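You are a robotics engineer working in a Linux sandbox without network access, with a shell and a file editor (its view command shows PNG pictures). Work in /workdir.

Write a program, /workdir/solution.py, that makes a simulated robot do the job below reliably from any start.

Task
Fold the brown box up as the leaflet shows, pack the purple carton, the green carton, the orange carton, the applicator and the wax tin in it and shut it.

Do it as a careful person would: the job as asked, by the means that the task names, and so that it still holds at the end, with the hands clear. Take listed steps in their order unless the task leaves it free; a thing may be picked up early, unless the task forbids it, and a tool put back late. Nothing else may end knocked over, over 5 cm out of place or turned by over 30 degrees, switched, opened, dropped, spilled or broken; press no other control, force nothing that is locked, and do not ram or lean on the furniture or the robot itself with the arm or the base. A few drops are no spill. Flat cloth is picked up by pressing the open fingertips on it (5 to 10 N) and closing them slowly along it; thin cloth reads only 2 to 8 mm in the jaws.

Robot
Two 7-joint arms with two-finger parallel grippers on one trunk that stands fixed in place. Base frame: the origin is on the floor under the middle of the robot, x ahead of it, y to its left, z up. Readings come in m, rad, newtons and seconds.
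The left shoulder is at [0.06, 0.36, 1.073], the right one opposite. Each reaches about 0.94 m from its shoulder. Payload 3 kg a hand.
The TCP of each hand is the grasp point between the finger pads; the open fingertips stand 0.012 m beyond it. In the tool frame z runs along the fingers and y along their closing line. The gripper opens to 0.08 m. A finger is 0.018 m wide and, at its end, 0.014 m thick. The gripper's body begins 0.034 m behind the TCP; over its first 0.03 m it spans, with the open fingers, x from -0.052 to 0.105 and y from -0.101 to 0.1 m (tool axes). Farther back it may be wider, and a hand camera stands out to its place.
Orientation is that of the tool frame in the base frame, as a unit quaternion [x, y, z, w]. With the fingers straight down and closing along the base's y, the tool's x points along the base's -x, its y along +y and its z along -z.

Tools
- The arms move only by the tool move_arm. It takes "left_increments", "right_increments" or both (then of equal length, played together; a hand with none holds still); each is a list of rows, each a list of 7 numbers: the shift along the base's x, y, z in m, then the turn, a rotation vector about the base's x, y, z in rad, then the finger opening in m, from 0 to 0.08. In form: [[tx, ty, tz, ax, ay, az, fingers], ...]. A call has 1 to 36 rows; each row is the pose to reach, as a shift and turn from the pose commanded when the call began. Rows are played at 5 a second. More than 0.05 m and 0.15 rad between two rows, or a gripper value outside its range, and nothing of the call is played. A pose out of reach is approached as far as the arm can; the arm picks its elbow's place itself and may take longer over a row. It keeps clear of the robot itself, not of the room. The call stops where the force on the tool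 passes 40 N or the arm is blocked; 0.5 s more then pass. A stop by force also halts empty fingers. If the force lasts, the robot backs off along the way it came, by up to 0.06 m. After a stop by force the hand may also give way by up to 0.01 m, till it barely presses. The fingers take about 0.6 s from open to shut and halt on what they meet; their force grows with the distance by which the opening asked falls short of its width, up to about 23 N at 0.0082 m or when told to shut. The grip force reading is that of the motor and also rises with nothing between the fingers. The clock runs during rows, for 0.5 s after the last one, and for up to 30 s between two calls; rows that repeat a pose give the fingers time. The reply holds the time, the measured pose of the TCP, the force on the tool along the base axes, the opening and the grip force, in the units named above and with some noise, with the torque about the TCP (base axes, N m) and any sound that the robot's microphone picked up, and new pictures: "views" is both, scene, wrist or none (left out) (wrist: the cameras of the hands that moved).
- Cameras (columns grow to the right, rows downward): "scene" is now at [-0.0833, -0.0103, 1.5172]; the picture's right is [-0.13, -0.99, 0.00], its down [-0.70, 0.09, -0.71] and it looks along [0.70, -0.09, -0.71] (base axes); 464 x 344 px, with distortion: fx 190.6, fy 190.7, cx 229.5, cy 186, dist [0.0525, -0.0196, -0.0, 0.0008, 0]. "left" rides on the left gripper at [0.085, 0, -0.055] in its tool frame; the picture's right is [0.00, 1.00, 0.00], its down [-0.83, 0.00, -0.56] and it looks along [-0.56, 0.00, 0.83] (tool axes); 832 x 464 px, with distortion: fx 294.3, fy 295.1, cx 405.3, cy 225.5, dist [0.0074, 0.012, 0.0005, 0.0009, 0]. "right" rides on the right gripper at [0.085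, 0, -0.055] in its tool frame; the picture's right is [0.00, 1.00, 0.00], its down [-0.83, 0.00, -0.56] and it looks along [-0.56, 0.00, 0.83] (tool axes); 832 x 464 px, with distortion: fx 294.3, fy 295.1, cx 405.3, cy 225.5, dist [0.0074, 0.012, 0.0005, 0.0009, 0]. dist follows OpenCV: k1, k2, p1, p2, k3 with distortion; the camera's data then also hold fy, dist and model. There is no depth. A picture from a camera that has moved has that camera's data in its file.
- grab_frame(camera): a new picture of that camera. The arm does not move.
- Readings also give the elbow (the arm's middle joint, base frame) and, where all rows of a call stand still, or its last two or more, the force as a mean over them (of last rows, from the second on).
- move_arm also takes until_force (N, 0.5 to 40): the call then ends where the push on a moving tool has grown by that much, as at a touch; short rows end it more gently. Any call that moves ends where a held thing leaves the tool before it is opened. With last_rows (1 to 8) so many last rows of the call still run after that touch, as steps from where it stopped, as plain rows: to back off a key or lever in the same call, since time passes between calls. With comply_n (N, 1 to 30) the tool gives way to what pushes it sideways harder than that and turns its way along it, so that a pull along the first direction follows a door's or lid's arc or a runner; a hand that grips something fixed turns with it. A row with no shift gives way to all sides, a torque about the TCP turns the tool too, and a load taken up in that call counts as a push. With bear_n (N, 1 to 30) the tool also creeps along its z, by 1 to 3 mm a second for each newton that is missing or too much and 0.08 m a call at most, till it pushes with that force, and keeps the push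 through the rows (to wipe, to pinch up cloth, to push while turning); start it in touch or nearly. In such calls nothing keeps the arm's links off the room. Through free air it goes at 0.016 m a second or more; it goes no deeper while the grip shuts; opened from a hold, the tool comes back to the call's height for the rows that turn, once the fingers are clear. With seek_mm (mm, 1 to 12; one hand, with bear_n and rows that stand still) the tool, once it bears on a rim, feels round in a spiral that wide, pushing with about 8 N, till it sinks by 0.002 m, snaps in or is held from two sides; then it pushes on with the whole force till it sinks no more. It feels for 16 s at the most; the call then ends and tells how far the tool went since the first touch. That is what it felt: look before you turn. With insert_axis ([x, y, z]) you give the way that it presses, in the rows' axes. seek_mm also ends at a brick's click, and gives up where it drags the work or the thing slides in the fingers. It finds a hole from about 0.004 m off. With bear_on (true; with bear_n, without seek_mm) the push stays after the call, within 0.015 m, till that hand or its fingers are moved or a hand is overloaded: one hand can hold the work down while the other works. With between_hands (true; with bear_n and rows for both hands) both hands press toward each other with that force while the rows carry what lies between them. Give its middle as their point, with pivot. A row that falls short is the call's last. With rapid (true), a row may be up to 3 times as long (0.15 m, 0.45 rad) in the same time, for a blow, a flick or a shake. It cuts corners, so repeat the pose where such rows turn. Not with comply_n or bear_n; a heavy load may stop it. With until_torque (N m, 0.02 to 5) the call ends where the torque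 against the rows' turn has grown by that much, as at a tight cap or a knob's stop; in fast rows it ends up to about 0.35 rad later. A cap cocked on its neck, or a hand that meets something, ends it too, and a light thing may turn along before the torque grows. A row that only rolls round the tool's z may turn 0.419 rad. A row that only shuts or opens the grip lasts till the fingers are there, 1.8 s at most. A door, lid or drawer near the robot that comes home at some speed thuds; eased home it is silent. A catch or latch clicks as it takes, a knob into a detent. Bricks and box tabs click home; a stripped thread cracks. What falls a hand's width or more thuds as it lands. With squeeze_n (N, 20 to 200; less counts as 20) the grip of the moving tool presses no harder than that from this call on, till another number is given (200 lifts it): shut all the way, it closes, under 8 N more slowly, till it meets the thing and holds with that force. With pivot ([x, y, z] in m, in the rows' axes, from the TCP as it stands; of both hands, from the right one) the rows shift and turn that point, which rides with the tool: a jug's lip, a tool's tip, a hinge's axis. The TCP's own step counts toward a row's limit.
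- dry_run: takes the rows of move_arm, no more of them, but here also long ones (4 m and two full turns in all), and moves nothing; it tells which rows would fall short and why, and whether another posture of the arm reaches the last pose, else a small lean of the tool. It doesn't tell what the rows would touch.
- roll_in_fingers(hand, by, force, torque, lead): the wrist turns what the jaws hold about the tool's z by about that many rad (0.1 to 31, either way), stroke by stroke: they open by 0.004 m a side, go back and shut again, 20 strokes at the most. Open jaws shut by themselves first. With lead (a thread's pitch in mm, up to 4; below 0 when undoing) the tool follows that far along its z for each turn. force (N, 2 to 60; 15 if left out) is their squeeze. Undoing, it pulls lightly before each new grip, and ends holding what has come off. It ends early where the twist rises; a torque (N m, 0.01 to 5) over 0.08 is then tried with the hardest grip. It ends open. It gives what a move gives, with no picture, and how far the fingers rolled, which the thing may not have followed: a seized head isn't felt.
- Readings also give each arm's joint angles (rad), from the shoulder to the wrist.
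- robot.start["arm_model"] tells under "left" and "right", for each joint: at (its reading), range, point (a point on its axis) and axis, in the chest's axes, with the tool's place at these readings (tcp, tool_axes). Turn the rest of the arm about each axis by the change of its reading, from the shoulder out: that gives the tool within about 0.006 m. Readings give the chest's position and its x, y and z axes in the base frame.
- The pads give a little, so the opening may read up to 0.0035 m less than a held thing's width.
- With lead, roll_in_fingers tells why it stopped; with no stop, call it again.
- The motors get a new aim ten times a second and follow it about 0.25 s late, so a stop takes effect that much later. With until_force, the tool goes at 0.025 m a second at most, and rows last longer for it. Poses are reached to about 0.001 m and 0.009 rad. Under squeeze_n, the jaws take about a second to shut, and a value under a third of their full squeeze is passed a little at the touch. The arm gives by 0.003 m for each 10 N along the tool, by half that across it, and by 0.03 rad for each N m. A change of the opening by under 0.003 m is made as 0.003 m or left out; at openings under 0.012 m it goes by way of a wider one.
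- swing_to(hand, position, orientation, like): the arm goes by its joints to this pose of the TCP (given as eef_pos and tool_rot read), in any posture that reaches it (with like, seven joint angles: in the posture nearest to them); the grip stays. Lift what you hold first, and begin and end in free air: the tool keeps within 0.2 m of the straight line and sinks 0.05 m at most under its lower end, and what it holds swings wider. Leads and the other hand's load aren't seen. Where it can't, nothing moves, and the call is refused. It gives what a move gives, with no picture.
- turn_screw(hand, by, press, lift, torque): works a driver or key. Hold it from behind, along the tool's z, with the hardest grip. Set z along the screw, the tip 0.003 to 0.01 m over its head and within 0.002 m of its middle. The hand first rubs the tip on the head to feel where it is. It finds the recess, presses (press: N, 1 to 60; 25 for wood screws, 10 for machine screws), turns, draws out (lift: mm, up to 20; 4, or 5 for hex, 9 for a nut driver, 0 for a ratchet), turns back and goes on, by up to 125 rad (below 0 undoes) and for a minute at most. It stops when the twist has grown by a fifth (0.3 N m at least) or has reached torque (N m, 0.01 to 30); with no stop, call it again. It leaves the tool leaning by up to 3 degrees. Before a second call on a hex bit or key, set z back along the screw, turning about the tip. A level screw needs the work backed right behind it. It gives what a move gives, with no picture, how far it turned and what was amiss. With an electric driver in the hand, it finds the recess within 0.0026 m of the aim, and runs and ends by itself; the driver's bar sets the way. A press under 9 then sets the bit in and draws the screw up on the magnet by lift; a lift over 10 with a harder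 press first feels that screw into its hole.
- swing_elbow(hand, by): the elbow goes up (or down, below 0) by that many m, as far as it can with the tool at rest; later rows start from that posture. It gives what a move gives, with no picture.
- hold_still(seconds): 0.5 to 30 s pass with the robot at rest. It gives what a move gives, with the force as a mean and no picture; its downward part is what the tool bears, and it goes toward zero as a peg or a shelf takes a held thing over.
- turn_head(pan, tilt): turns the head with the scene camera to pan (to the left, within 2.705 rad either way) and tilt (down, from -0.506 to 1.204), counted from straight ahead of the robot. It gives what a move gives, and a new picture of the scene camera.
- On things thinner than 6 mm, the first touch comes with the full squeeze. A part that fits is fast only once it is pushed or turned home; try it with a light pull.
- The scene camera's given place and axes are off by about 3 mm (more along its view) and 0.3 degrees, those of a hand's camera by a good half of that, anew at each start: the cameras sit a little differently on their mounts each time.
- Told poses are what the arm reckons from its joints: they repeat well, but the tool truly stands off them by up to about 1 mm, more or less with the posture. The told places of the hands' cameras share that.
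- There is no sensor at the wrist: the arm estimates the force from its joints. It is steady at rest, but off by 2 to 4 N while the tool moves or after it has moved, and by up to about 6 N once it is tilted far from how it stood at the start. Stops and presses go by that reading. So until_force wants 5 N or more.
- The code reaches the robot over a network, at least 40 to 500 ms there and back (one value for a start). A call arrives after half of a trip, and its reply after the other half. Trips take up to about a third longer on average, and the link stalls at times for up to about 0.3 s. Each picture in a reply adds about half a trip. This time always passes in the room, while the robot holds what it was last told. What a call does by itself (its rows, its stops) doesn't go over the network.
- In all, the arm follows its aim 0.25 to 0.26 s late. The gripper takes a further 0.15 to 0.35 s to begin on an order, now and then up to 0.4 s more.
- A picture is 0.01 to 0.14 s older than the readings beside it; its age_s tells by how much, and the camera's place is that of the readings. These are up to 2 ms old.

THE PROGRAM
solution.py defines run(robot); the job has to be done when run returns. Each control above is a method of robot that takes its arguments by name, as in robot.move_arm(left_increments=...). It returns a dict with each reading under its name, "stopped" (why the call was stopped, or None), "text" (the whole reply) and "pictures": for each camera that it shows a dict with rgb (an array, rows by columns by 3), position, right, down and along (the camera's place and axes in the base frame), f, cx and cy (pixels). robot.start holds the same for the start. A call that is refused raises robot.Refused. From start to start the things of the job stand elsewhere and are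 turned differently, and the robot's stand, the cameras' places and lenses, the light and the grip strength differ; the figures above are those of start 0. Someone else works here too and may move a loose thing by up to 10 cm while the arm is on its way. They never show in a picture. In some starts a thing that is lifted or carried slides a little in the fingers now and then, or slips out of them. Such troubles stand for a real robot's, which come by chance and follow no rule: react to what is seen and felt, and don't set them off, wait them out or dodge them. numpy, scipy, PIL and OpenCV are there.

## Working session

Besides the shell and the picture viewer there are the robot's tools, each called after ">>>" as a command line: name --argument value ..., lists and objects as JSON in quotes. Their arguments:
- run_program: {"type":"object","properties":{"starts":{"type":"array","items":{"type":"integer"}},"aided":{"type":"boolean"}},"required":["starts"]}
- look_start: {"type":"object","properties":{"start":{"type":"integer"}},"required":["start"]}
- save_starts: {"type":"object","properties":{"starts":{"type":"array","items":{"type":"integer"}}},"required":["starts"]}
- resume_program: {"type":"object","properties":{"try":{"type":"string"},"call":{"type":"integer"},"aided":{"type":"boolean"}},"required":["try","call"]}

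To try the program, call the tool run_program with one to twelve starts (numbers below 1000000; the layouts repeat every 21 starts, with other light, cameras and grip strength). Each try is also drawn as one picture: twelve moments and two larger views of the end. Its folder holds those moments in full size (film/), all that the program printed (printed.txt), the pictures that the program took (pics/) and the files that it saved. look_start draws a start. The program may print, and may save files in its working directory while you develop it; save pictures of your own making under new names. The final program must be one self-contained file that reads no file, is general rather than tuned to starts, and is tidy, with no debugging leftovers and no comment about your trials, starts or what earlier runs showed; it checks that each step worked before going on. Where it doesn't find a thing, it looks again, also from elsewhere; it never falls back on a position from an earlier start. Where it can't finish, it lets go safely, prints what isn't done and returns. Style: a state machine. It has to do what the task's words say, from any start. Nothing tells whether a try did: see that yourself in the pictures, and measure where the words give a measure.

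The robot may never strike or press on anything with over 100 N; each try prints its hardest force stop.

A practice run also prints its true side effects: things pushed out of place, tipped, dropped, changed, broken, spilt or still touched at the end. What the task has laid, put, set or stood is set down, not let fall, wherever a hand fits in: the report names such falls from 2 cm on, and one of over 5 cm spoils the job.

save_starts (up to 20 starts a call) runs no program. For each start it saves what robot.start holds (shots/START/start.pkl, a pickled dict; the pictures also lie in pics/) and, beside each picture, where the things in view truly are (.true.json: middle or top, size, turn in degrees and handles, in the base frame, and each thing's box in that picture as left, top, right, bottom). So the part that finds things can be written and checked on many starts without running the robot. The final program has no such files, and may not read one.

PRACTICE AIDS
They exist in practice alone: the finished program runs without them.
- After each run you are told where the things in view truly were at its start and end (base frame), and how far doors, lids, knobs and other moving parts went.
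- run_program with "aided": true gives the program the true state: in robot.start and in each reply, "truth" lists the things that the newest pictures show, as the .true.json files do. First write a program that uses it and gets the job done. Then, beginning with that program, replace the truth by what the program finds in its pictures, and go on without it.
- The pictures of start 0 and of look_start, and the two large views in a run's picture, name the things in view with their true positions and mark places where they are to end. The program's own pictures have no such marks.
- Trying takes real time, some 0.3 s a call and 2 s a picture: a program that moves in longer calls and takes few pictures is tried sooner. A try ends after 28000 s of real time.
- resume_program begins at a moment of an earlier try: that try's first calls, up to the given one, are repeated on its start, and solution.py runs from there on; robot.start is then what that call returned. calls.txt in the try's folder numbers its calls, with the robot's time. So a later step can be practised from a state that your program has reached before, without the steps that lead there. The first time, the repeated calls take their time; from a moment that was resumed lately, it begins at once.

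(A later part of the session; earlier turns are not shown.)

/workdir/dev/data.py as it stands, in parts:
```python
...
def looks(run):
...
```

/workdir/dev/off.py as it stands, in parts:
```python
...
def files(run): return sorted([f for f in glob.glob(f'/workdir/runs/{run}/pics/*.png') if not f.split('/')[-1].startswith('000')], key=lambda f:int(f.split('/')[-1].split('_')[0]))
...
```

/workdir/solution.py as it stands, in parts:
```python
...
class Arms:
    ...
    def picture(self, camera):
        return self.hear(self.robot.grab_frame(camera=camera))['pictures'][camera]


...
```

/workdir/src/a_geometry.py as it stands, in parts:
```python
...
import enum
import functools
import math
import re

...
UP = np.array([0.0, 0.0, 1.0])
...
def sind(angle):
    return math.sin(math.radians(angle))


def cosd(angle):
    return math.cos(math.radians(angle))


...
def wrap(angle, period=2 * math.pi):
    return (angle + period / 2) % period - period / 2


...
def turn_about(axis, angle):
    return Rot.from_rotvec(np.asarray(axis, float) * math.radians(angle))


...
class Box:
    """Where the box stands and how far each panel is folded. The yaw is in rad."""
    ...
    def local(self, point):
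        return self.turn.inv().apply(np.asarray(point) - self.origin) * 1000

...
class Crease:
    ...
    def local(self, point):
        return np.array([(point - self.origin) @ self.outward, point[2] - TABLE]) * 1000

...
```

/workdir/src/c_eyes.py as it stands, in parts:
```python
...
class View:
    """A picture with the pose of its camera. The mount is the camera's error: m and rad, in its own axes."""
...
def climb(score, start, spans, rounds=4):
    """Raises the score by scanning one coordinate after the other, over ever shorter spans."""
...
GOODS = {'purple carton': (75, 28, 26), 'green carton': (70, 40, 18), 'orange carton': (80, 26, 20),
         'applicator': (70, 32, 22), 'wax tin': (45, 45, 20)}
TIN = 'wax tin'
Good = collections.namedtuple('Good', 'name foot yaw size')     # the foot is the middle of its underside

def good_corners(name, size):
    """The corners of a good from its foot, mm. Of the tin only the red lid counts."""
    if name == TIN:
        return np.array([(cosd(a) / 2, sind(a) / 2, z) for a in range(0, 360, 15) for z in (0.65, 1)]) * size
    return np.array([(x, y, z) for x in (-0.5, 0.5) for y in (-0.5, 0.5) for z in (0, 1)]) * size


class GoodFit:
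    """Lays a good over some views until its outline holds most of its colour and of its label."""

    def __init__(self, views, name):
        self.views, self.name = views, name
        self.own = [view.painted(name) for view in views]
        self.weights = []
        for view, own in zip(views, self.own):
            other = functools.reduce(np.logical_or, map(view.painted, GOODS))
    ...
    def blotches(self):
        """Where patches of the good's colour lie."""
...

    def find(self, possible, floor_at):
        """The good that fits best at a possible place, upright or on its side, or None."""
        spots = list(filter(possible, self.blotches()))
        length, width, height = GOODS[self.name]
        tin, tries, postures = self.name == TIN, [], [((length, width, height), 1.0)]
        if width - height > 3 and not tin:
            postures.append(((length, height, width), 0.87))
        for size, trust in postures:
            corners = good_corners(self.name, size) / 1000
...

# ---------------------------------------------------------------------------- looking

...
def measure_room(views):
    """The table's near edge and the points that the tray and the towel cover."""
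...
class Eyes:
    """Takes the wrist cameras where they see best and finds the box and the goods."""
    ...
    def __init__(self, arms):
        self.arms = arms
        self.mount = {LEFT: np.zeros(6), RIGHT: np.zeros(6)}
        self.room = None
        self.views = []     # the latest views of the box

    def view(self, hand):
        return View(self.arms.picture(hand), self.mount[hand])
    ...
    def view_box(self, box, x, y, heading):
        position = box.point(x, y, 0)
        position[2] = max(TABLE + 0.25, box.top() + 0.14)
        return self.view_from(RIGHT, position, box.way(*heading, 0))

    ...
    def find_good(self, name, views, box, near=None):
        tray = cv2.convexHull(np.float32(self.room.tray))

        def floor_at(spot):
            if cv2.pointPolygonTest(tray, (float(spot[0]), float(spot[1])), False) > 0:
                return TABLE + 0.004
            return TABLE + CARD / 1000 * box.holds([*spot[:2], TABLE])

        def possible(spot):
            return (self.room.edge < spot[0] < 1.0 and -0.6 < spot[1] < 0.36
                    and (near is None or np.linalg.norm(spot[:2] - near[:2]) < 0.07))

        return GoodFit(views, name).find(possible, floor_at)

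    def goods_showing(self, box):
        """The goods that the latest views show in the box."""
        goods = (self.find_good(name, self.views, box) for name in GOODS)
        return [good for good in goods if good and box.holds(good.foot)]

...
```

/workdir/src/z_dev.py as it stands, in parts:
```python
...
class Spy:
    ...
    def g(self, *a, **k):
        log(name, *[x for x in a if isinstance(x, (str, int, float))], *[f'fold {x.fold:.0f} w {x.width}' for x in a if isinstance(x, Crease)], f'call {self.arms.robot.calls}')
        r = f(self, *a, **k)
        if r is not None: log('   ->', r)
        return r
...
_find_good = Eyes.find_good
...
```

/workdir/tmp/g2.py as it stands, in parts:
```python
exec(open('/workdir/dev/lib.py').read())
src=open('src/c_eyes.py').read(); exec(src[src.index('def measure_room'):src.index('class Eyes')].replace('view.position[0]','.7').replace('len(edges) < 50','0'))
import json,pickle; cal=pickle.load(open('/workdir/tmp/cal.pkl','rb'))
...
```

```bash
cd /workdir && cat src/z_dev.py; cat src/build.sh; cat tmp/res105b.py; cat dev/l.sh; cat dev/s.sh
```

```text
# ============================================================================ DEV SHIM
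import json, traceback, time
np.set_printoptions(precision=3, suppress=True, linewidth=160)
TRUE_NAME = {'near side': 'right side', 'far side': 'left side', 'near front ear': 'right front ear', 'near back ear': 'right back ear',
             'far front ear': 'left front ear', 'far back ear': 'left back ear', 'front': 'front wall', 'ridge': 'wall top', 'inner': 'inner wall',
             'back': 'back wall', 'lid': 'lid', 'flap': 'lid flap', 'near wing': 'right lid wing', 'far wing': 'left lid wing'}
SHORT = dict(zip(TRUE_NAME, 'RS LS RFE RBE LFE LBE FW WT IW BW LID FL RW LW'.split()))
class Dev:
    things = {}; fresh = {}; pics = []; folds = dict.fromkeys(HINGED, 0.0); shown = dict(folds); t = 0; job = None; room = None
def log(*a):
    with open('log.txt', 'a') as f: print(f'{Dev.t:5.0f}', *a, file=f)
def take(rep):
    Dev.t = rep.get('time_s', Dev.t)
    for t in rep.get('truth', []) or []:
        old = Dev.things.get(t['name'])
        if old and t['name'] in list(GOODS) + ['blue goods tray'] and np.linalg.norm(np.subtract(old['centre'], t['centre'])) > 0.003:
            log('   moved', t['name'], old['centre'], '->', t['centre'], t['yaw'], t['tilt'])
        Dev.things[t['name']] = Dev.fresh[t['name']] = t
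    for n, tn in TRUE_NAME.items():
        if 'brown box ' + tn in Dev.things: Dev.folds[n] = Dev.things['brown box ' + tn]['now']
def true_box():
    if 'brown box' not in Dev.things: return None
    b = Dev.things['brown box']; box = Box(*b['centre'][:2], math.radians(b['yaw']), Dev.folds)
    P, Q = [[0, 0]], [b['centre'][:2]]
    F = panel_frames(Dev.folds)
    for n, tn in TRUE_NAME.items():
        t = Dev.fresh.get('brown box ' + tn)
        if t and n in MIDDLE:
            R, s = F[n]; P.append((R[0] @ [*MIDDLE[n], 1.5] + s[0])[:2] / 1000); Q.append(t['centre'][:2])
    if len(P) > 3 and 'brown box' in Dev.fresh and Dev.folds['lid'] < 20:
        P, Q = np.array(P), np.array(Q); p, q = P - P.mean(0), Q - Q.mean(0)
        yaw = math.atan2((p[:, 0] * q[:, 1] - p[:, 1] * q[:, 0]).sum(), (p * q).sum())
        o = Q.mean(0) - Rot.from_euler('z', yaw).as_matrix()[:2, :2] @ P.mean(0)
        box = Box(*o, yaw, Dev.folds)
    return box
MIDDLE = {'near side': (128, 0), 'far side': (-128, 0), 'front': (0, -118), 'back': (0, 118), 'lid': (0, 230.75), 'ridge': (0, -148), 'flap': (0, 339.5)}
def describe(box):
    ch = ' '.join(f'{SHORT[n]}={v:.0f}' for n, v in box.folds.items() if abs(v - Dev.shown[n]) > 1.5)
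    Dev.shown.update({n: v for n, v in box.folds.items() if abs(v - Dev.shown[n]) > 1.5})
    return f'({box.origin[0]:.3f},{box.origin[1]:.3f},{math.degrees(wrap(box.yaw - math.pi)):+.1f}) {ch}'
def record(kind, **more):
    with open('looks.jsonl', 'a') as f:
        f.write(json.dumps({'kind': kind, 't': Dev.t, 'pics': Dev.pics, 'things': Dev.fresh, 'folds': Dev.folds, **more}) + '\n')
    Dev.pics = []
def dump(box): return box and [*map(float, box.origin[:2]), float(box.yaw), dict(box.folds)]
class Spy:
    def __init__(self, robot): self.r = robot; self.start = robot.start; self.Refused = robot.Refused; self.calls = 0
    def __getattr__(self, name):
        def call(**kw):
            rep = getattr(self.r, name)(**kw); self.calls += 1
            if name != 'grab_frame' and not Dev.pics: Dev.fresh = {}
            take(rep)
            if name == 'grab_frame': Dev.pics.append([kw['camera'], [float(v) for v in rep['pictures'][kw['camera']]['position']]])
            if rep['stopped'] and 'as was asked' not in rep['stopped']: log('   STOP', rep['stopped'][:75])
            for l in rep['text'].split('\n'):
                if any(w in l.lower() for w in ('sound', 'click', 'heard', 'thud')): log('   SOUND', l[:120])
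            return rep
        return call
_arrived = Arms.arrived
def arrived(self, hand):
    ok = _arrived(self, hand)
    if not ok:
        (tip, turn), (aim, aim_turn) = self.pose(hand), self.aim[hand]
        log('   short', hand, aim, f'by {np.linalg.norm(tip - aim):.3f} {(turn * aim_turn.inv()).magnitude():.2f} stretch {stretch(hand, aim, aim_turn):.3f} F', self.force(hand).round(), [f.name for f in traceback.extract_stack()[-7:-2]][:4], self.reply[hand + '_joint angles'])
    return ok
Arms.arrived = arrived
_park = Arms.park
def park(self, hand):
    _park(self, hand); q = np.array(self.reply[hand + '_joint angles'])
    if np.abs(q - Dev.parked.get(hand, 9)).max() > 0.3: Dev.parked[hand] = q; log('   parked', hand, q.round(2))
Arms.park = park; Dev.parked = {}
def traced(name):
    f = getattr(Hands, name)
    def g(self, *a, **k):
        log(name, *[x for x in a if isinstance(x, (str, int, float))], *[f'fold {x.fold:.0f} w {x.width}' for x in a if isinstance(x, Crease)], f'call {self.arms.robot.calls}')
        r = f(self, *a, **k)
        if r is not None: log('   ->', r)
        return r
    setattr(Hands, name, g)
for _n in 'pry bend turn_up overfold push_side carry sweep_ear tuck_ear pull_front roll_front press_ridge lift_lid raise_back shut_lid press_lid tuck_flap'.split(): traced(_n)
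_step_off = Hands.step_off
def step_off(self, crease):
    A = self.arms; f = A.force(RIGHT); roll = self.roll_of(crease); g = A.gap(RIGHT)
    log(f'   end roll {roll:.1f} inset {-(crease.local(A.tip(RIGHT))[0] - (g / 2 + 9) * cosd(roll)):.1f} gap {g:.1f} grip {A.grip(RIGHT):.0f} F {f @ crease.outward:.0f},{f[2]:.0f}')
    _step_off(self, crease)
Hands.step_off = step_off
_level = Hands.level
def level(self, crease, gap, table, force):
    ok = _level(self, crease, gap, table, force)
    log(f'   level table {table:.2f} roll {self.roll_of(crease):.2f} high {self.height_of(crease, gap / 2) - table:.2f} F {self.arms.force(RIGHT)[2]:.0f} e {(crease.point(crease.width, 0)[0] - Dev.job.eyes.room.edge) * 1000:.0f}')
    return ok
Hands.level = level
def note(self, tag):
    if tag.startswith('lost'): return log('  ', tag[:150])
    if not Dev.things: return log('  ', tag, self.arms.force(RIGHT).round(), self.arms.force(LEFT).round())
    take(self.arms.robot.r.grab_frame(camera='scene'))
    log('  ', tag, describe(true_box()), Dev.things['brown box']['tilt'], self.arms.force(RIGHT).round(), self.arms.force(LEFT).round())
_seat = Hands.seat_tabs
def seat(self):
    _seat(self); note(self, 'seated')
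Hands.seat_tabs = seat
def _init(self, text): Exception.__init__(self, text); log('   SETBACK', text)
Setback.__init__ = _init
def errors(box, names):
    t = true_box()
    if t is None: return ''
    e, y = t.local(box.origin), math.degrees(wrap(box.yaw - t.yaw))
    out = f' E({e[0]:.1f},{e[1]:.1f},{y:.1f})' if np.abs(e).max() > 1.6 or abs(y) > 0.5 else ''
    return out + ''.join(f' E:{SHORT[n]}{box.folds[n] - t.folds[n]:+.0f}' for n in HINGED if abs(box.folds[n] - t.folds[n]) > (2.5 if n in names else 6)
                         and not (t.folds['front'] > 80 and n in FRONT_EARS + ['ridge', 'inner']))
_track = BoxFit.track
def track(self, moved):
    prior = dump(self.box); ok = _track(self, moved)
    record('box', prior=prior, moved=list(moved), true=dump(true_box()), est=dump(self.box), ok=bool(ok), mount=list(Dev.job.eyes.mount[RIGHT]))
    log('   box' if ok else '   NOBOX', describe(true_box() or self.box) + errors(self.box, moved), f'q{self.quality(PANELS):.2f}')
    return ok
BoxFit.track = track
_survey = Eyes.survey
def survey(self):
    box = _survey(self); room = self.room
    record('survey', true=dump(true_box()), est=dump(box), mount=list(self.mount[RIGHT]))
    log(f'room edge {room.edge:.3f} tray {room.tray.min(0)} {room.tray.max(0)} towel {room.towel[:, 1].max(initial=-1):.3f} mount {(self.mount[RIGHT] * 1000).round(1)}', describe(box) + errors(box, []))
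    return box
Eyes.survey = survey
def good_text(g):
    if g is None: return 'None'
    t = Dev.fresh.get(g.name); out = f'{g.name[:3]}({g.foot[0]:.3f},{g.foot[1]:.3f},{wrap(g.yaw, 180):.0f})' + ('S' if g.size != GOODS[g.name] else '')
    if t:
        e = (g.foot - t['centre'])[:2] * 1000; y = 0 if g.name == TIN else wrap(g.yaw - t['yaw'], 180)
        if np.abs(e).max() > 2.5 or abs(y) > 4 or t['tilt'] > 4: out += f"E({e[0]:.0f},{e[1]:.0f},{y:.0f},t{t['tilt']})"
    return out
_find_goods = Eyes.find_goods
def find_goods(self, box, packed):
    try: goods = _find_goods(self, box, packed)
    finally: record('goods')
    log('   goods', *[good_text(g) for g in goods if 'E(' in good_text(g)], 'in:', *[f'{g.name[:3]}{box.local(g.foot)[:2].round()}' for g in goods if box.holds(g.foot)][-5:] if sum(box.holds(g.foot) for g in goods) > 4 else [sum(box.holds(g.foot) for g in goods)])
    return goods
Eyes.find_goods = find_goods
_find_good = Eyes.find_good
def find_good(self, name, views, box, near=None):
    g = _find_good(self, name, views, box, near)
    if near is not None: record('good', name=name); log('   hover', good_text(g))
    return g
Eyes.find_good = find_good
_pick = Packer.pick
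def pick(self, good, grasp):
    log('pick', good.name, grasp.hand, f'pitch {grasp.pitch} open {grasp.opening:.0f} call {self.arms.robot.calls}'); Dev.hand = grasp.hand
    _pick(self, good, grasp)
Packer.pick = pick
_put = Packer.put
def put(self, good, grasp, foot, *a, **k):
    ok = _put(self, good, grasp, foot, *a, **k)
    if not ok: log('   put failed', good.name)
    return ok
Packer.put = put
def run(robot):
    take(robot.start); job = Dev.job = Job(Spy(robot))
    try: job.run(); print('END', job.state, Dev.t); log('END', job.state)
    except Exception as e:
        log(traceback.format_exc()[-900:]); print('FAILED', repr(e)[:200])
def restore(job, run, t):
    """the state of the job as it was before time t in an earlier run"""
    import sys; sys.path.insert(0, '/workdir/dev'); import data
    L = data.looks(run); last = [l for l in L if l['t'] <= t and l['kind'] == 'box'][-1]; first = [l for l in L if l['kind'] == 'survey'][-1]
    job.eyes.mount[RIGHT] = np.array(last['mount']); job.box = Box(*last['est']); Dev.folds.update(last['folds']); Dev.things.update(last['things'])
    job.eyes.room = measure_room([View(data.picture(f)) for f in first['files'][:-5] + first['files'][-2:]])
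    job.arms.clicked = job.box.folds['front'] > 80
#!/bin/bash
cd /workdir; if [ "$1" = final ]; then cat src/[a-f]_*.py > solution.py; else cat src/[a-f]_*.py src/z_dev.py $2 > solution.py; fi
python3 -c "import solution"

def prepare(robot):
    take(robot.start); job = Dev.job = Job(Spy(robot))
    import sys; sys.path.insert(0,'/workdir/dev'); import off, data
    F=off.files('108_start105'); k=[i for i,f in enumerate(F) if 'left' in f][0]
    V=[View(data.picture(f)) for f in F[:k+1]]
    job.eyes.room=measure_room(V[:k-4]+V[k-1:]); job.box=Box(.635,-.19,math.pi)
    tray=View(data.picture('/workdir/runs/108_start105/pics/614_left.png'))
    goods=[job.eyes.find_good(n,[tray],job.box) for n in GOODS]
    seen=job.eyes.find_good('purple carton',[View(data.picture('/workdir/runs/108_start105/pics/616_left.png'))],job.box,goods[0].foot)
    return job, seen, goods[1:]+tray_rim(job.eyes.room.tray)

def run(robot):
    job,seen,others=prepare(robot)
    f=dict.fromkeys(HINGED,90.); f.update({'back':29,'lid':1,'flap':100,'near wing':52,'far wing':52,'near back ear':88,'far back ear':88})
    job.box=Box(.632,-.186,math.pi+math.radians(1),f); job.state=State.PACK; job.expect(-50)
    try: job.run(); print('END', job.state, Dev.t); log('END', job.state)
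    except Exception as e:
        log(traceback.format_exc()[-900:]); print('FAILED', repr(e)[:200])
#!/bin/bash
# l.sh RUN from to : compact log
awk -v a=${2:-0} -v b=${3:-99999} '$1+0>=a && $1+0<=b' /workdir/runs/$1/log.txt | grep -v "^  File\|^    [a-z]\|level\|end roll" | sed -E 's/ call [0-9]+//; s/stopped in row/row/; s/the force on the tool passed its limit.*/40N/; s/ q(0\.[89][0-9]|1\.[0-9]+)$//; s/ +/ /g' | awk '{ if ($2=="box") {$1=""; $2=""; printf " |%s", $0} else printf "\n%s", $0 } END {print ""}' | cut -c1-${W:-200}
#!/bin/bash
# s.sh RUNNO : one summary line or two per start
for r in /workdir/runs/$1_start*; do
python3 - $r <<'P'
import sys,re,collections,os
r=sys.argv[1]; L=open(r+'/log.txt').read().split('\n'); c=collections.Counter(); ev=[]
for l in L:
    w=l.split()
    if len(w)<2: continue
    if w[1] in ('pry','bend','turn_up','overfold','push_side','sweep_ear','tuck_ear','pull_front','roll_front','seated','press_ridge','lift_lid','raise_back','pick','shut_lid','press_lid','tuck_flap','carry'): c[w[1]]+=1
    if w[1] in ('SETBACK','NOBOX','put'): ev.append(' '.join(w[:9])[:60])
    if w[1]=='short': c['short']+=1
    if 'STOP' in l and 'limit' in l: c['40N']+=1
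    if 'thud' in l: ev.append(w[0]+' THUD')
    if w[1]=='END': end=w[0]+' '+w[2]
base=dict(push_side=2,sweep_ear=4,tuck_ear=2,pull_front=1,roll_front=1,press_ridge=1,lift_lid=1,raise_back=1,shut_lid=1,press_lid=1,overfold=1)
print(os.path.basename(r), globals().get('end','??'), ' '.join(f'{k}={v}' for k,v in c.items() if base.get(k)!=v), '|', '; '.join(ev[:6]), f'(+{len(ev)-6})' if len(ev)>6 else '')
P
done
```

```bash
cd /workdir && W=220 dev/l.sh 110_start105 | head -120; ls runs/110_start105; ls runs | tail -8
```

```text
 1603 hover pur(0.873,0.090,67)
 1609 parked left [-2.15 0.6 2.1 2.52 -0.6 1.04 -1.21] |  (0.632,-0.186,+1.1) FW=90 WT=91 IW=89 BW=29 FL=100 RS=90 RW=52 RBE=90 LS=89 LW=51 LFE=90 LBE=86 E(-2.2,1.0,-1.1)
 1625 parked right [-2.08 1.03 1.79 2.28 -1.02 1.37 -1.37]
 1629 goods app(0.705,0.160,68)E(6,0,-0,t0) wax(0.643,0.179,19)E(4,-5,0,t0) in: 0
 1637 hover pur(0.872,0.090,67)
 1637 pick purple carton left pitch 30 open 72
 1644 moved purple carton [0.873, 0.088, 0.757] -> [0.869, 0.087, 0.757] 26.0 1
 1645 moved purple carton [0.869, 0.087, 0.757] -> [0.862, 0.084, 0.757] 25.0 0
 1645 STOP row 3 (left hand): the held thing left the tool; the commanded p
 1645 SETBACK the purple carton slipped out |  (0.632,-0.186,+1.1) E(-2.2,0.8,-1.0)
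 1677 goods ora(0.761,0.135,66)E(7,-2,-2,t0) app(0.706,0.161,66)E(6,2,-1,t0) wax(0.644,0.179,-4)E(4,-5,0,t0) in: 0
 1684 hover pur(0.862,0.085,25)
 1684 pick purple carton left pitch 30 open 42
 1689 moved purple carton [0.862, 0.084, 0.757] -> [0.866, 0.083, 0.757] 28.0 0
 1689 SETBACK the fingers met something beside the purple carton |  (0.632,-0.186,+1.1) E(-2.1,1.0,-1.1)
 1720 goods ora(0.761,0.135,67)E(7,-2,-1,t0) app(0.706,0.161,66)E(6,2,-2,t0) wax(0.644,0.180,-28)E(5,-4,0,t0) in: 0
 1728 hover pur(0.866,0.084,28)
 1728 pick purple carton left pitch 30 open 42
 1736 moved purple carton [0.866, 0.085, 0.757] -> [0.853, 0.077, 0.782] 28.0 0
 1737 moved purple carton [0.853, 0.077, 0.782] -> [0.853, 0.078, 0.798] 28.0 0
 1742 moved purple carton [0.853, 0.078, 0.798] -> [0.703, 0.019, 0.798] -171.0 42
 1746 moved purple carton [0.703, 0.019, 0.798] -> [0.614, -0.016, 0.797] -90.0 0
 1750 moved purple carton [0.614, -0.016, 0.797] -> [0.613, -0.016, 0.753] -90.0 0 |  (0.632,-0.186,+1.1) E(-2.2,1.1,-1.0)
 1786 goods pur(0.617,-0.019,90)E(4,-3,-0,t0) ora(0.761,0.135,67)E(7,-2,-1,t0) app(0.706,0.161,66)E(6,2,-2,t0) wax(0.644,0.179,8)E(5,-5,0,t0) in: 0
 1798 hover pur(0.616,-0.019,90)E(3,-3,-0,t0)
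 1798 pick purple carton right pitch 0 open 42
 1806 moved purple carton [0.614, -0.016, 0.753] -> [0.614, -0.016, 0.783] -91.0 0
 1808 moved purple carton [0.614, -0.016, 0.783] -> [0.614, -0.016, 0.826] -91.0 0
 1810 moved purple carton [0.614, -0.016, 0.826] -> [0.685, -0.158, 0.827] -90.0 0
 1815 moved purple carton [0.685, -0.158, 0.827] -> [0.684, -0.159, 0.756] -90.0 0 |  (0.632,-0.186,+1.0) E(-2.1,0.8,-0.9)
 1833 parked right [-1.99 1.34 1.85 2.26 -1.22 1.63 -1.27]
 1837 goods pur(0.686,-0.162,-89)E(2,-3,1,t0) ora(0.761,0.135,66)E(7,-2,-2,t0) app(0.706,0.161,67)E(6,2,-1,t0) wax(0.644,0.180,9)E(5,-4,0,t0) in: 1
 1842 hover gre(0.811,0.114,64)
 1842 SETBACK the green carton is not where it was |  (0.632,-0.186,+1.0) E(-2.0,1.2,-0.9)
 1870 goods pur(0.687,-0.162,-90)E(3,-3,0,t0) ora(0.761,0.135,66)E(7,-2,-2,t0) app(0.707,0.161,66)E(7,2,-2,t0) wax(0.644,0.179,-2)E(5,-5,0,t0) in: 1
 1876 hover gre(0.811,0.114,64)
 1876 pick green carton left pitch 5 open 55
 1884 moved green carton [0.812, 0.113, 0.753] -> [0.805, 0.113, 0.782] 64.0 0
 1885 moved green carton [0.805, 0.113, 0.782] -> [0.805, 0.113, 0.793] 64.0 0
 1888 moved green carton [0.805, 0.113, 0.793] -> [0.613, -0.016, 0.794] 91.0 12
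 1892 moved green carton [0.613, -0.016, 0.794] -> [0.613, -0.017, 0.753] 91.0 10
 1894 moved green carton [0.613, -0.017, 0.753] -> [0.612, -0.017, 0.749] 91.0 0 |  (0.632,-0.186,+1.0) E(-2.0,1.7,-1.0)
 1906 goods gre(0.615,-0.020,-90)E(3,-3,-1,t0) ora(0.761,0.134,67)E(7,-3,-1,t0) app(0.706,0.161,66)E(6,2,-2,t0) wax(0.644,0.178,-0)E(5,-6,0,t0) in: 1
 1913 hover gre(0.616,-0.019,-90)E(4,-2,-1,t0)
 1913 pick green carton right pitch 0 open 54
 1922 moved green carton [0.613, -0.017, 0.749] -> [0.613, -0.018, 0.779] 91.0 0
 1923 moved green carton [0.613, -0.018, 0.779] -> [0.613, -0.016, 0.823] 91.0 0
 1924 moved green carton [0.613, -0.016, 0.823] -> [0.608, -0.062, 0.77] 91.0 41
 1924 STOP row 4 (right hand): the held thing left the tool; the commanded 
 1924 SETBACK the green carton slipped out |  (0.632,-0.187,+1.3) E(-2.0,1.0,-1.1)
 1940 goods pur(0.686,-0.163,-90)E(2,-3,0,t0) gre(0.613,-0.062,-82)E(5,-0,7,t41) ora(0.761,0.135,66)E(7,-2,-2,t0) app(0.707,0.161,66)E(7,2,-2,t0) wax(0.644,0.179,13)E(5,-5,0,t0) in: 1
 1948 hover None
 1948 SETBACK the green carton is not where it was |  (0.632,-0.187,+1.3) E(-2.4,1.5,-1.2)
 1964 goods pur(0.686,-0.163,90)E(2,-3,-0,t0) gre(0.614,-0.062,-83)E(6,-0,6,t41) ora(0.761,0.135,66)E(7,-2,-2,t0) app(0.707,0.161,66)E(7,2,-2,t0) wax(0.644,0.179,-19)E(5,-5,0,t0) in: 1
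 1975 hover ora(0.753,0.138,67)
 1975 pick orange carton left pitch 0 open 42
 1983 moved orange carton [0.753, 0.137, 0.754] -> [0.748, 0.14, 0.784] 67.0 0
 1984 moved orange carton [0.748, 0.14, 0.784] -> [0.749, 0.139, 0.795] 67.0 0
 1986 moved orange carton [0.749, 0.139, 0.795] -> [0.709, 0.091, 0.759] 75.0 7
 1986 STOP row 5 (left hand): the held thing left the tool; the commanded p
 1986 SETBACK the orange carton slipped out |  (0.632,-0.187,+1.3) E(-2.2,1.3,-1.2)
 2001 goods pur(0.686,-0.163,90)E(2,-3,-0,t0) gre(0.614,-0.063,-81)E(6,-1,8,t41) ora(0.715,0.090,74)E(6,-1,-1,t7) app(0.705,0.155,69)E(5,-4,1,t0) wax(0.644,0.179,-5)E(5,-5,0,t0) in: 1
 2012 hover ora(0.707,0.090,76)E(-2,-1,1,t7)
 2012 pick orange carton left pitch 0 open 40
 2020 moved orange carton [0.708, 0.092, 0.759] -> [0.707, 0.091, 0.789] 75.0 7
 2021 moved orange carton [0.707, 0.091, 0.789] -> [0.707, 0.091, 0.799] 75.0 7
 2023 moved orange carton [0.707, 0.091, 0.799] -> [0.614, -0.016, 0.8] 90.0 7
 2026 moved green carton [0.608, -0.062, 0.77] -> [0.609, -0.059, 0.749] 91.0 0
 2026 moved orange carton [0.614, -0.016, 0.8] -> [0.614, -0.016, 0.767] 90.0 7
 2028 moved orange carton [0.614, -0.016, 0.767] -> [0.613, -0.016, 0.799] 90.0 7
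 2028 put failed orange carton
 2030 moved orange carton [0.613, -0.016, 0.799] -> [0.558, -0.016, 0.799] 90.0 7
 2034 moved orange carton [0.558, -0.016, 0.799] -> [0.558, -0.017, 0.754] 90.0 6
 2036 moved orange carton [0.558, -0.017, 0.754] -> [0.558, -0.018, 0.75] 90.0 0 |  (0.632,-0.188,+1.4) E(-2.3,1.3,-1.2)
 2048 goods pur(0.686,-0.164,-89)E(2,-3,-0,t0) gre(0.614,-0.061,88)E(3,-2,-1,t0) ora(0.561,-0.021,-89)E(3,-3,1,t0) app(0.706,0.161,66)E(7,1,-0,t0) wax(0.644,0.179,-6)E(5,-5,0,t0) in: 1
 2059 hover ora(0.557,-0.017,90)
 2059 pick orange carton left pitch 0 open 40
 2067 moved orange carton [0.556, -0.018, 0.75] -> [0.556, -0.017, 0.78] 90.0 0
 2068 moved orange carton [0.556, -0.017, 0.78] -> [0.557, -0.017, 0.795] 90.0 0
 2069 moved orange carton [0.557, -0.017, 0.795] -> [0.613, -0.02, 0.796] 90.0 0
 2072 moved orange carton [0.613, -0.02, 0.796] -> [0.614, -0.02, 0.768] 90.0 0
 2074 moved orange carton [0.614, -0.02, 0.768] -> [0.613, -0.021, 0.794] 90.0 1
 2074 put failed orange carton
 2076 moved orange carton [0.613, -0.021, 0.794] -> [0.559, -0.021, 0.795] 90.0 1
 2080 moved orange carton [0.559, -0.021, 0.795] -> [0.558, -0.022, 0.75] 90.0 0 |  (0.632,-0.188,+1.4) E(-1.7,1.5,-1.0)
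 2094 goods pur(0.687,-0.165,-89)E(3,-4,0,t0) gre(0.615,-0.062,90)E(4,-2,1,t0) ora(0.561,-0.024,-90)E(3,-3,0,t0) app(0.706,0.162,64)E(7,2,-2,t0) wax(0.645,0.179,-24)E(6,-5,0,t0) in: 1
 2106 hover ora(0.557,-0.021,-89)
 2106 pick orange carton left pitch 0 open 40
 2113 moved orange carton [0.556, -0.022, 0.75] -> [0.556, -0.021, 0.776] 90.0 0
 2114 moved orange carton [0.556, -0.021, 0.776] -> [0.557, -0.021, 0.791] 90.0 0
 2116 moved orange carton [0.557, -0.021, 0.791] -> [0.613, -0.021, 0.791] 90.0 0
 2118 moved orange carton [0.613, -0.021, 0.791] -> [0.612, -0.021, 0.768] 90.0 0
 2119 moved orange carton [0.612, -0.021, 0.768] -> [0.613, -0.02, 0.79] 90.0 0
 2119 put failed orange carton
 2122 moved orange carton [0.613, -0.02, 0.79] -> [0.558, -0.02, 0.791] 90.0 0
 2125 moved orange carton [0.558, -0.02, 0.791] -> [0.558, -0.02, 0.75] 90.0 0 |  (0.632,-0.189,+1.4) E(-1.6,1.3,-0.7)
 2140 goods pur(0.688,-0.165,-90)E(4,-3,-1,t0) gre(0.614,-0.063,87)E(3,-3,-2,t0) app(0.705,0.160,66)E(6,0,-0,t0) wax(0.644,0.178,3)E(5,-6,0,t0) in: 1
 2151 hover app(0.697,0.159,65)
 2151 pick applicator left pitch 0 open 71
 2158 moved applicator [0.699, 0.16, 0.755] -> [0.696, 0.159, 0.755] 25.0 0
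 2159 moved applicator [0.696, 0.159, 0.755] -> [0.696, 0.159, 0.784] 25.0 0
 2160 moved applicator [0.696, 0.159, 0.784] -> [0.695, 0.159, 0.795] 25.0 0
 2163 moved applicator [0.695, 0.159, 0.795] -> [0.612, -0.021, 0.795] 90.0 1
 2166 moved applicator [0.612, -0.021, 0.795] -> [0.612, -0.021, 0.769] 90.0 0
 2167 moved applicator [0.612, -0.021, 0.769] -> [0.611, -0.021, 0.795] 90.0 0
 2167 put failed applicator
 2169 moved applicator [0.611, -0.021, 0.795] -> [0.557, -0.022, 0.795] 90.0 0
 2172 moved applicator [0.557, -0.022, 0.795] -> [0.557, -0.023, 0.771] 90.0 0
 2173 moved applicator [0.557, -0.023, 0.771] -> [0.555, -0.022, 0.794] 90.0 1
 2173 put failed applicator
 2176 moved applicator [0.555, -0.022, 0.795] -> [0.666, -0.021, 0.794] 90.0 1
 2180 moved applicator [0.666, -0.021, 0.794] -> [0.666, -0.022, 0.751] 90.0 0 |  (0.632,-0.189,+1.3) E(-1.9,1.4,-0.9)
 2194 goods pur(0.687,-0.165,-90)E(3,-3,-1,t0) gre(0.613,-0.063,-90)E(3,-2,-1,t0) ora(0.560,-0.023,-90)E(2,-3,0,t0) app(0.670,-0.025,90)E(4,-4,-1,t0) wax(0.644,0.179,8)E(5,-5,0,t0) in: 1
 2206 hover app(0.665,-0.022,-89)
 2206 pick applicator left pitch 0 open 52
 2213 moved applicator [0.666, -0.021, 0.751] -> [0.664, -0.026, 0.751] 76.0 1
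 2214 moved applicator [0.664, -0.026, 0.751] -> [0.664, -0.026, 0.782] 76.0 1
 2215 moved applicator [0.664, -0.026, 0.782] -> [0.663, -0.026, 0.797] 76.0 1
 2216 moved applicator [0.663, -0.026, 0.797] -> [0.612, -0.023, 0.796] 90.0 1
calls.txt
film
film.png
log.txt
looks.jsonl
pics
printed.txt
solution.py
108_start65
108_start67
108_start68
108_start69
108_start87
108_start91
109_start105
110_start105
```

```bash
cd /workdir; for f in runs/0[7-9]*/log.txt runs/1*/log.txt; do grep -B6 "slipped out" $f 2>/dev/null | grep -E "pick|moved|slipped" | sed "s#^#$(echo $f | cut -d/ -f2) #" | cut -c1-140 | sed -E 's/ +/ /g; s/carton //' | grep -B1 slipped | grep moved; done | head -60; head -c 1500 runs/108_start105/calls.txt; grep -c . runs/108_start105/calls.txt
```

```text
074_start5 1708 moved purple [0.625, -0.01, 0.787] -> [0.632, -0.007, 0.757] -78.0 0
074_start8 1991 moved wax tin [0.609, -0.004, 0.75] -> [0.606, -0.004, 0.75] 175.0 0
098_start11 1782 moved purple [0.608, -0.017, 0.783] -> [0.6, -0.02, 0.753] -87.0 0
099_start30 1962 moved wax tin [0.838, 0.092, 0.754] -> [0.832, 0.084, 0.754] -81.0 0
110_start105 1645 moved purple [0.869, 0.087, 0.757] -> [0.862, 0.084, 0.757] 25.0 0
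110_start105 1924 moved green [0.613, -0.016, 0.823] -> [0.608, -0.062, 0.77] 91.0 41
110_start105 1986 moved orange [0.749, 0.139, 0.795] -> [0.709, 0.091, 0.759] 75.0 7
1 1.8 s move_arm
2 2.1 s grab_frame
3 14.2 s move_arm
4 14.4 s grab_frame
5 18.5 s move_arm
6 18.8 s grab_frame
7 22.9 s move_arm
8 23.1 s grab_frame
9 29.4 s move_arm
10 30.9 s move_arm
11 31.2 s grab_frame
12 40.8 s move_arm
13 44.8 s swing_to
14 46.7 s move_arm
15 47.0 s grab_frame
16 51.8 s move_arm
17 56.6 s swing_to
18 60.2 s move_arm
19 60.4 s grab_frame
20 64.5 s move_arm
21 64.7 s grab_frame
22 72.0 s move_arm
23 74.6 s move_arm
24 76.0 s move_arm
25 77.1 s move_arm
26 78.7 s move_arm
27 81.1 s move_arm
28 87.3 s move_arm
29 90.8 s move_arm
30 92.0 s move_arm
31 94.7 s move_arm
32 97.2 s move_arm
33 97.5 s grab_frame
34 101.5 s move_arm
35 101.8 s grab_frame
36 109.2 s move_arm
37 110.3 s move_arm
38 111.9 s move_arm
39 114.3 s move_arm
40 120.4 s move_arm
41 124.0 s move_arm
42 129.7 s hold_still
43 130.9 s move_arm
44 133.7 s move_arm
45 136.1 s move_arm
46 136.3 s grab_frame
47 140.4 s move_arm
48 140.7 s grab_frame
49 149.4 s move_arm
50 151.3 s move_arm
51 152.9 s move_arm
52 155.2 s move_arm
53 156.8 s move_arm
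54 161.7 s move_arm
55 168.5 s move_arm
56 174.2 s hold_still
57 176.5 s move_arm
58 182.4 s move_arm
59 184.0 s move_arm
60 188.3 s move_arm
61 188.6 s grab_frame
62 192.7 s move_arm
63 192.9 s grab_frame
64 200.4 s move_arm
65 201.8 s move_arm
66 203.2 s move_arm
67 205.5 s move_arm
68 206.9 s move_arm
69 208.2 s move_arm
70 210.8 s move_arm
71 211.0 s grab_frame
72 215.1 s move_arm
73 215.3 s grab_frame
74 222.8 s move_arm
75 225.1 s move_arm
76 226.5833
```

```bash
cd /workdir && sed -n 555,640p runs/108_start105/calls.txt | cut -c1-170; cat dev/data.py dev/off.py | head -90
```

```text
555 1594.8 s move_arm
556 1595.1 s grab_frame
557 1602.9 s move_arm
558 1603.1 s grab_frame
559 1605.2 s move_arm
560 1608.3 s move_arm
561 1609.5 s move_arm
562 1612.6 s move_arm
563 1617.0 s move_arm
564 1620.7 s move_arm
565 1621.0 s grab_frame
566 1625.1 s move_arm
567 1625.3 s grab_frame
568 1634.1 s move_arm
569 1637.8 s move_arm
570 1638.1 s grab_frame
571 1645.2 s move_arm
572 1645.5 s grab_frame
573 1647.5 s move_arm
574 1650.6 s move_arm
575 1651.7 s move_arm
576 1654.7 s move_arm
577 1659.2 s move_arm
578 1662.5 s swing_to
579 1666.2 s move_arm
580 1666.5 s grab_frame
581 1670.6 s move_arm
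582 1670.8 s grab_frame
583 1679.1 s move_arm
584 1683.0 s move_arm
585 1683.2 s grab_frame
586 1690.3 s move_arm
587 1690.6 s grab_frame
588 1692.6 s move_arm
589 1695.7 s move_arm
590 1696.8 s move_arm
591 1700.0 s move_arm
592 1704.3 s move_arm
593 1707.9 s move_arm
594 1708.1 s grab_frame
595 1712.2 s move_arm
596 1712.5 s grab_frame
597 1720.9 s move_arm
598 1724.7 s move_arm
599 1724.9 s grab_frame
600 1732.3 s move_arm
601 1732.6 s grab_frame
602 1734.6 s move_arm
603 1737.8 s move_arm
604 1739.0 s move_arm
605 1742.1 s move_arm
606 1746.5 s move_arm
607 1750.1 s swing_to
608 1753.6 s move_arm
609 1753.9 s grab_frame
610 1758.0 s move_arm
611 1758.2 s grab_frame
612 1766.7 s move_arm
613 1770.4 s move_arm
614 1770.7 s grab_frame
615 1775.5 s move_arm
616 1775.8 s grab_frame
617 1777.6 s move_arm
618 1780.7 s move_arm
619 1782.6 s move_arm
620 1783.9 s move_arm
621 1784.8 s move_arm
622 1787.2 s move_arm
623 1791.2 s move_arm
624 1793.9 s move_arm
625 1797.5 s move_arm
626 1801.2 s move_arm
627 1801.4 s grab_frame
628 1805.5 s move_arm
629 1805.8 s grab_frame
630 1813.9 s move_arm
631 1817.6 s move_arm
632 1817.9 s grab_frame
633 1822.6 s move_arm
634 1827.0 s move_arm
635 1827.2 s grab_frame
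636 1828.8 s move_arm
637 1832.0 s move_arm
638 1833.8 s move_arm
639 1835.2 s move_arm
640 1836.5 s move_arm
"""looks of earlier runs with their pictures"""
import json, glob, numpy as np
from PIL import Image
def looks(run):
    d = sorted(glob.glob(f'/workdir/runs/{run}*'))[0]
    meta = [(f, json.load(open(f))) for f in sorted(glob.glob(d + '/pics/*.json'), key=lambda f: int(f.split('/')[-1].split('_')[0])) if 'true' not in f]
    out, k = [], 0
    for l in open(d + '/looks.jsonl'):
        L = json.loads(l); L['files'] = []
        for cam, pos in L['pics']:
            while not (cam in meta[k][0].split('/')[-1] and np.abs(np.subtract(meta[k][1]['position'], pos)).max() < 2e-4): k += 1
            L['files'].append(meta[k][0].replace('.json', '.png')); k += 1
        out.append(L)
    return out
def picture(f):
    c = json.load(open(f.replace('.png', '.json'))); c['rgb'] = np.array(Image.open(f).convert('RGB')); return c
"""state of a final-build run from its pictures"""
import sys, glob; sys.path.insert(0,'/workdir'); sys.path.insert(0,'/workdir/dev')
import data
def files(run): return sorted([f for f in glob.glob(f'/workdir/runs/{run}/pics/*.png') if not f.split('/')[-1].startswith('000')], key=lambda f:int(f.split('/')[-1].split('_')[0]))
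def survey(S, run):
    F=files(run); k=[i for i,f in enumerate(F) if 'left' in f][0]
    V=[S.View(data.picture(f)) for f in F[:k+1]]
    wide,close,left=V[:k-4],V[k-4:k],V[k]
    fit=S.BoxFit(wide,S.Box(.7,-.2,S.math.pi)); fit.search(S.PANELS,.22,42)
    fit=S.BoxFit(close,fit.box); fit.search(S.PANELS,.012,3); m=fit.calibrate(S.np.zeros(6))
    return m, S.measure_room([*wide,close[-1],left])
def views(S, run, ns, m): return [S.View(data.picture(f'/workdir/runs/{run}/pics/{n:03d}_right.png'),m) for n in ns]
def show(S, box): return f'({box.origin[0]:.4f},{box.origin[1]:.4f},{S.math.degrees(S.wrap(box.yaw-S.math.pi)):+.1f}) '+' '.join(f'{n}={v:.0f}' for n,v in box.folds.items())
```

```bash
cd /workdir && cat > tmp/drop.py <<'E'
import mujoco, numpy as np, collections
from scipy.spatial.transform import Rotation as R
G={'pur':(75,28,26),'gre':(70,40,18),'ora':(80,26,20),'app':(70,32,22)}
for over in (74,64):
  tally=collections.Counter()
  for mu in (.4,.8):
    for n,(l,w,h) in G.items():
        xml=f'''<mujoco><option timestep="0.001" cone="elliptic"/><default><geom friction="{mu} .005 .0001" solref=".005 1"/></default><worldbody><geom type="plane" size="1 1 .1"/>
        <geom type="box" size=".1 .005 .0275" pos="0 -.088 .0275"/><body pos="0 0 .1"><freejoint/><geom type="box" size="{w/2000} {l/2000} {h/2000}" mass=".03"/></body></worldbody></mujoco>'''
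        m=mujoco.MjModel.from_xml_string(xml); row=[]
        for y in range(-140,-40,5):
            d=mujoco.MjData(m); d.qpos[:3]=0,y/1000,(over+h/2)/1000; d.qvel[1]=.12
            for _ in range(1500): mujoco.mj_step(m,d)
            M=R.from_quat(d.qpos[[4,5,6,3]]).as_matrix(); t=np.degrees(np.arcsin(abs(M[2,1])))
            k='top' if d.qpos[2]>.055 else 'flat' if t<8 else 'stand' if t>82 else 'lean'
            tally[k]+=1; row.append(f'{k[0]}{t:.0f}@{d.qpos[1]*1000:.0f}')
        if n in('pur','gre') and over==74: print(mu,n,*row)
  print(over,tally)
E
python3 tmp/drop.py
```

```text
0.4 pur f0@-137 l49@-126 l53@-122 l57@-120 s90@-138 f0@-186 f0@-177 f0@-171 t0@-92 t0@-87 f0@-4 f0@-4 f0@5 f0@15 l53@-54 l49@-50 l42@-46 f0@-44 f0@-35 f0@-30
0.4 gre f0@-129 l44@-124 l52@-121 l57@-117 l60@-115 f0@-175 f0@-164 f0@-159 t0@-92 t0@-87 f0@-16 f0@-18 f0@-7 f0@2 l56@-58 l49@-53 l39@-50 f0@-40 f0@-35 f0@-30
0.8 pur f0@-131 l39@-130 l45@-129 l51@-124 l56@-120 f0@-183 f0@-171 s90@-111 t0@-92 t0@-87 lnan@-68 f0@-12 f0@0 f0@13 s90@-30 l49@-50 l43@-47 l34@-45 f0@-35 f0@-30
0.8 gre f0@-129 l22@-129 l44@-125 l52@-121 l57@-117 f0@-172 f0@-158 f0@-149 t0@-92 t0@-87 s90@-73 f0@-26 f0@-12 f0@1 l56@-58 l50@-54 l42@-51 f0@-40 f0@-35 f0@-30
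74 Counter({'flat': 77, 'lean': 61, 'top': 16, 'stand': 6})
64 Counter({'flat': 72, 'lean': 63, 'top': 16, 'stand': 9})/workdir/tmp/drop.py:14: RuntimeWarning: invalid value encountered in arcsin
  M=R.from_quat(d.qpos[[4,5,6,3]]).as_matrix(); t=np.degrees(np.arcsin(abs(M[2,1])))
```

```bash
cd /workdir && cp -r src keep/src_v4a && python3 - <<'E'
import re
p='src/c_eyes.py'; s=open(p).read()
old=s[s.index('def good_corners(name, size):'):s.index('class GoodFit:')]
new='''def postures(name, fallen):
    """The ways a good may lie: its size, the rise of its foot (m), its corners (m) and the trust in such a fit.

    A carton may lie on its side. One that has fallen may also lean on something or lie on top of it.
    Of the tin only the red lid counts.
    """
    length, width, height = GOODS[name]
    sizes = [((length, width, height), 1.0)]
    if name == TIN:
        shape = np.array([(cosd(a) / 2, sind(a) / 2, z) for a in range(0, 360, 15) for z in (0.15, 0.5)])
    else:
        shape = np.array(list(itertools.product((-0.5, 0.5), repeat=3)))
        sizes += [((length, height, width), 0.87)] * (width - height > 3)
    askew = [(0, 22), (0, 55), (25, 0), (-25, 0), (50, 0), (-50, 0)] * fallen
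    for (size, trust), (tilt, support) in itertools.product(sizes, [(0, 0)] + askew):
        middle = support + (length * sind(abs(tilt)) + size[2] * cosd(tilt)) / 2
        corners = turn_about([0, 1, 0], tilt).apply(shape * size) + UP * middle
        yield size, (middle - size[2] / 2) / 1000, corners / 1000, trust * (0.95 if tilt or support else 1)


'''
s=s.replace(old,new)
old=s[s.index('    def find(self, possible, floor_at):'):s.index('# ---------------------------------------------------------------------------- looking')]
new='''    def find(self, possible, floor_at, fallen):
        """The good that fits best at a possible place, or None."""
        spots, tries = list(filter(possible, self.blotches())), []
        for (size, rise, corners, trust), spot in itertools.product(postures(self.name, fallen), spots):

            def cover(pose, corners=corners, z=floor_at(spot)):
                c, s = cosd(pose[2]), sind(pose[2])
                return self.cover(corners @ [[c, s, 0], [-s, c, 0], [0, 0, 1]] + [*pose[:2], z])

            def score(pose, cover=cover, trust=trust):
                return cover(pose)[:, 0].sum() * trust

            for yaw in (0,) if self.name == TIN and not fallen else (0, 45, 90, 135):
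                pose = climb(score, [*spot[:2], yaw], [0.025, 0.025, 30], 1 + fallen)
                tries.append((score(pose), pose, size, rise, score, cover))
        best, most = None, 0
        for _, pose, size, rise, score, cover in sorted(tries, key=lambda found: -found[0])[:12 if fallen else 4]:
            pose = climb(score, pose, [0.012, 0.012, 16], 5)
            weight, seen, area = cover(pose).T
            if score(pose) > most and possible(pose):
                whole = ((weight > 0.4 * seen) & (seen > 0.97 * area) & (area > 250)).any()
                best = Good(self.name, np.array([*pose[:2], floor_at(pose) + rise]), pose[2], size) if whole else None
                most = score(pose)
        return best


'''
s=s.replace(old,new)
s=s.replace('''        self.views = []     # the latest views of the box
''','''        self.views = []     # the latest views of the box
        self.fallen = set()     # the goods that have slipped out of a hand and not been set down since
''')
s=s.replace("return GoodFit(views, name).find(possible, floor_at)","return GoodFit(views, name).find(possible, floor_at, name in self.fallen and len(views) > 1)")
s=s.replace('''    def goods_showing(self, box):''','''    def examine(self, good, box):
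        """A good by the box as it lies now, seen from both sides along the front wall."""
        x, y, _ = box.local(good.foot)
        views = [self.view_box(box, x + 60 * side, y, (-side, 0)) for side in (1, -1)]
        return self.find_good(good.name, views, box, good.foot)

    def goods_showing(self, box):''')
open(p,'w').write(s)
p='src/a_geometry.py'; s=open(p).read()
s=s.replace("import functools\n","import functools\nimport itertools\n"); open(p,'w').write(s)
E
src/build.sh dev && cat > tmp/f110.py <<'E'
import sys,time; sys.path[:0]=['/workdir','/workdir/dev']
import solution as S, data, off, numpy as np, math
F=off.files('108_start105'); k=[i for i,f in enumerate(F) if 'left' in f][0]
V=[S.View(data.picture(f)) for f in F[:k+1]]
eyes=S.Eyes(None); eyes.room=S.measure_room(V[:k-4]+V[k-1:])
L=data.looks('110_start105')
for l in L:
    if l['kind']=='box': last=l
    if l['kind']=='goods' and 1930<l['t']<2100:
        views=[S.View(data.picture(f)) for f in last['files']]; box=S.Box(*last['est'])
        for n in ('green carton','orange carton','purple carton'):
            t=l['things'][n]; out=[]
            for fallen in (set(),{n}):
                eyes.fallen=fallen; t0=time.time(); g=S._find_good(eyes,n,views,box)
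                out.append(g and f'{((g.foot+S.UP*g.size[2]/2000-t["centre"])*1000).round()} {S.wrap(g.yaw-t["yaw"],180):.0f} {g.size} {time.time()-t0:.1f}s')
            print(l['t'],n,t['tilt'],*out)
E
python3 tmp/f110.py
```

```text
1940.3 green carton 41 [  5.  -0. -21.] 7 (70, 40, 18) 0.1s [ 2. -4.  3.] -3 (70, 40, 18) 0.5s
1940.3 orange carton 0 [ 7. -2.  0.] -2 (80, 26, 20) 0.1s [ 7. -2.  0.] -2 (80, 26, 20) 0.4s
1940.3 purple carton 0 [ 2. -3.  0.] 0 (75, 28, 26) 0.1s [ 2. -3.  0.] 0 (75, 28, 26) 0.3s
1963.8 green carton 41 [  6.  -0. -21.] 6 (70, 40, 18) 0.2s [ 2. -4.  3.] -3 (70, 40, 18) 0.5s
1963.8 orange carton 0 [ 7. -2.  0.] -2 (80, 26, 20) 0.1s [ 8. -2.  0.] -2 (80, 26, 20) 0.7s
1963.8 purple carton 0 [ 2. -3.  0.] -0 (75, 28, 26) 0.1s [ 3. -3.  0.] 0 (75, 28, 26) 0.3s
2001.3 green carton 41 [  6.  -1. -21.] 8 (70, 40, 18) 0.2s [ 2. -4.  3.] -2 (70, 40, 18) 0.5s
2001.3 orange carton 7 [ 6. -1. -5.] -1 (80, 26, 20) 0.1s [ 6. -1. -5.] -0 (80, 26, 20) 0.4s
2001.3 purple carton 0 [ 2. -3.  0.] -0 (75, 28, 26) 0.1s [ 3. -3.  0.] -0 (75, 28, 26) 0.3s
2047.8 green carton 0 [ 3. -2.  0.] -1 (70, 40, 18) 0.2s [ 3. -3.  0.] -1 (70, 40, 18) 0.5s
2047.8 orange carton 0 [ 3. -3.  0.] 1 (80, 26, 20) 0.1s [ 3. -3.  0.] -0 (80, 26, 20) 0.5s
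2047.8 purple carton 0 [ 2. -3.  0.] -0 (75, 28, 26) 0.1s [ 2. -3.  0.] -1 (75, 28, 26) 0.3s
2093.9 green carton 0 [ 4. -2.  0.] 1 (70, 40, 18) 0.1s [ 4. -2.  0.] 0 (70, 40, 18) 0.4s
2093.9 orange carton 0 [ 3. -3.  0.] 0 (80, 26, 20) 0.1s [ 3. -3.  0.] 1 (80, 26, 20) 0.5s
2093.9 purple carton 0 [ 3. -4.  0.] 0 (75, 28, 26) 0.1s [ 3. -3.  0.] -1 (75, 28, 26) 0.3s
```

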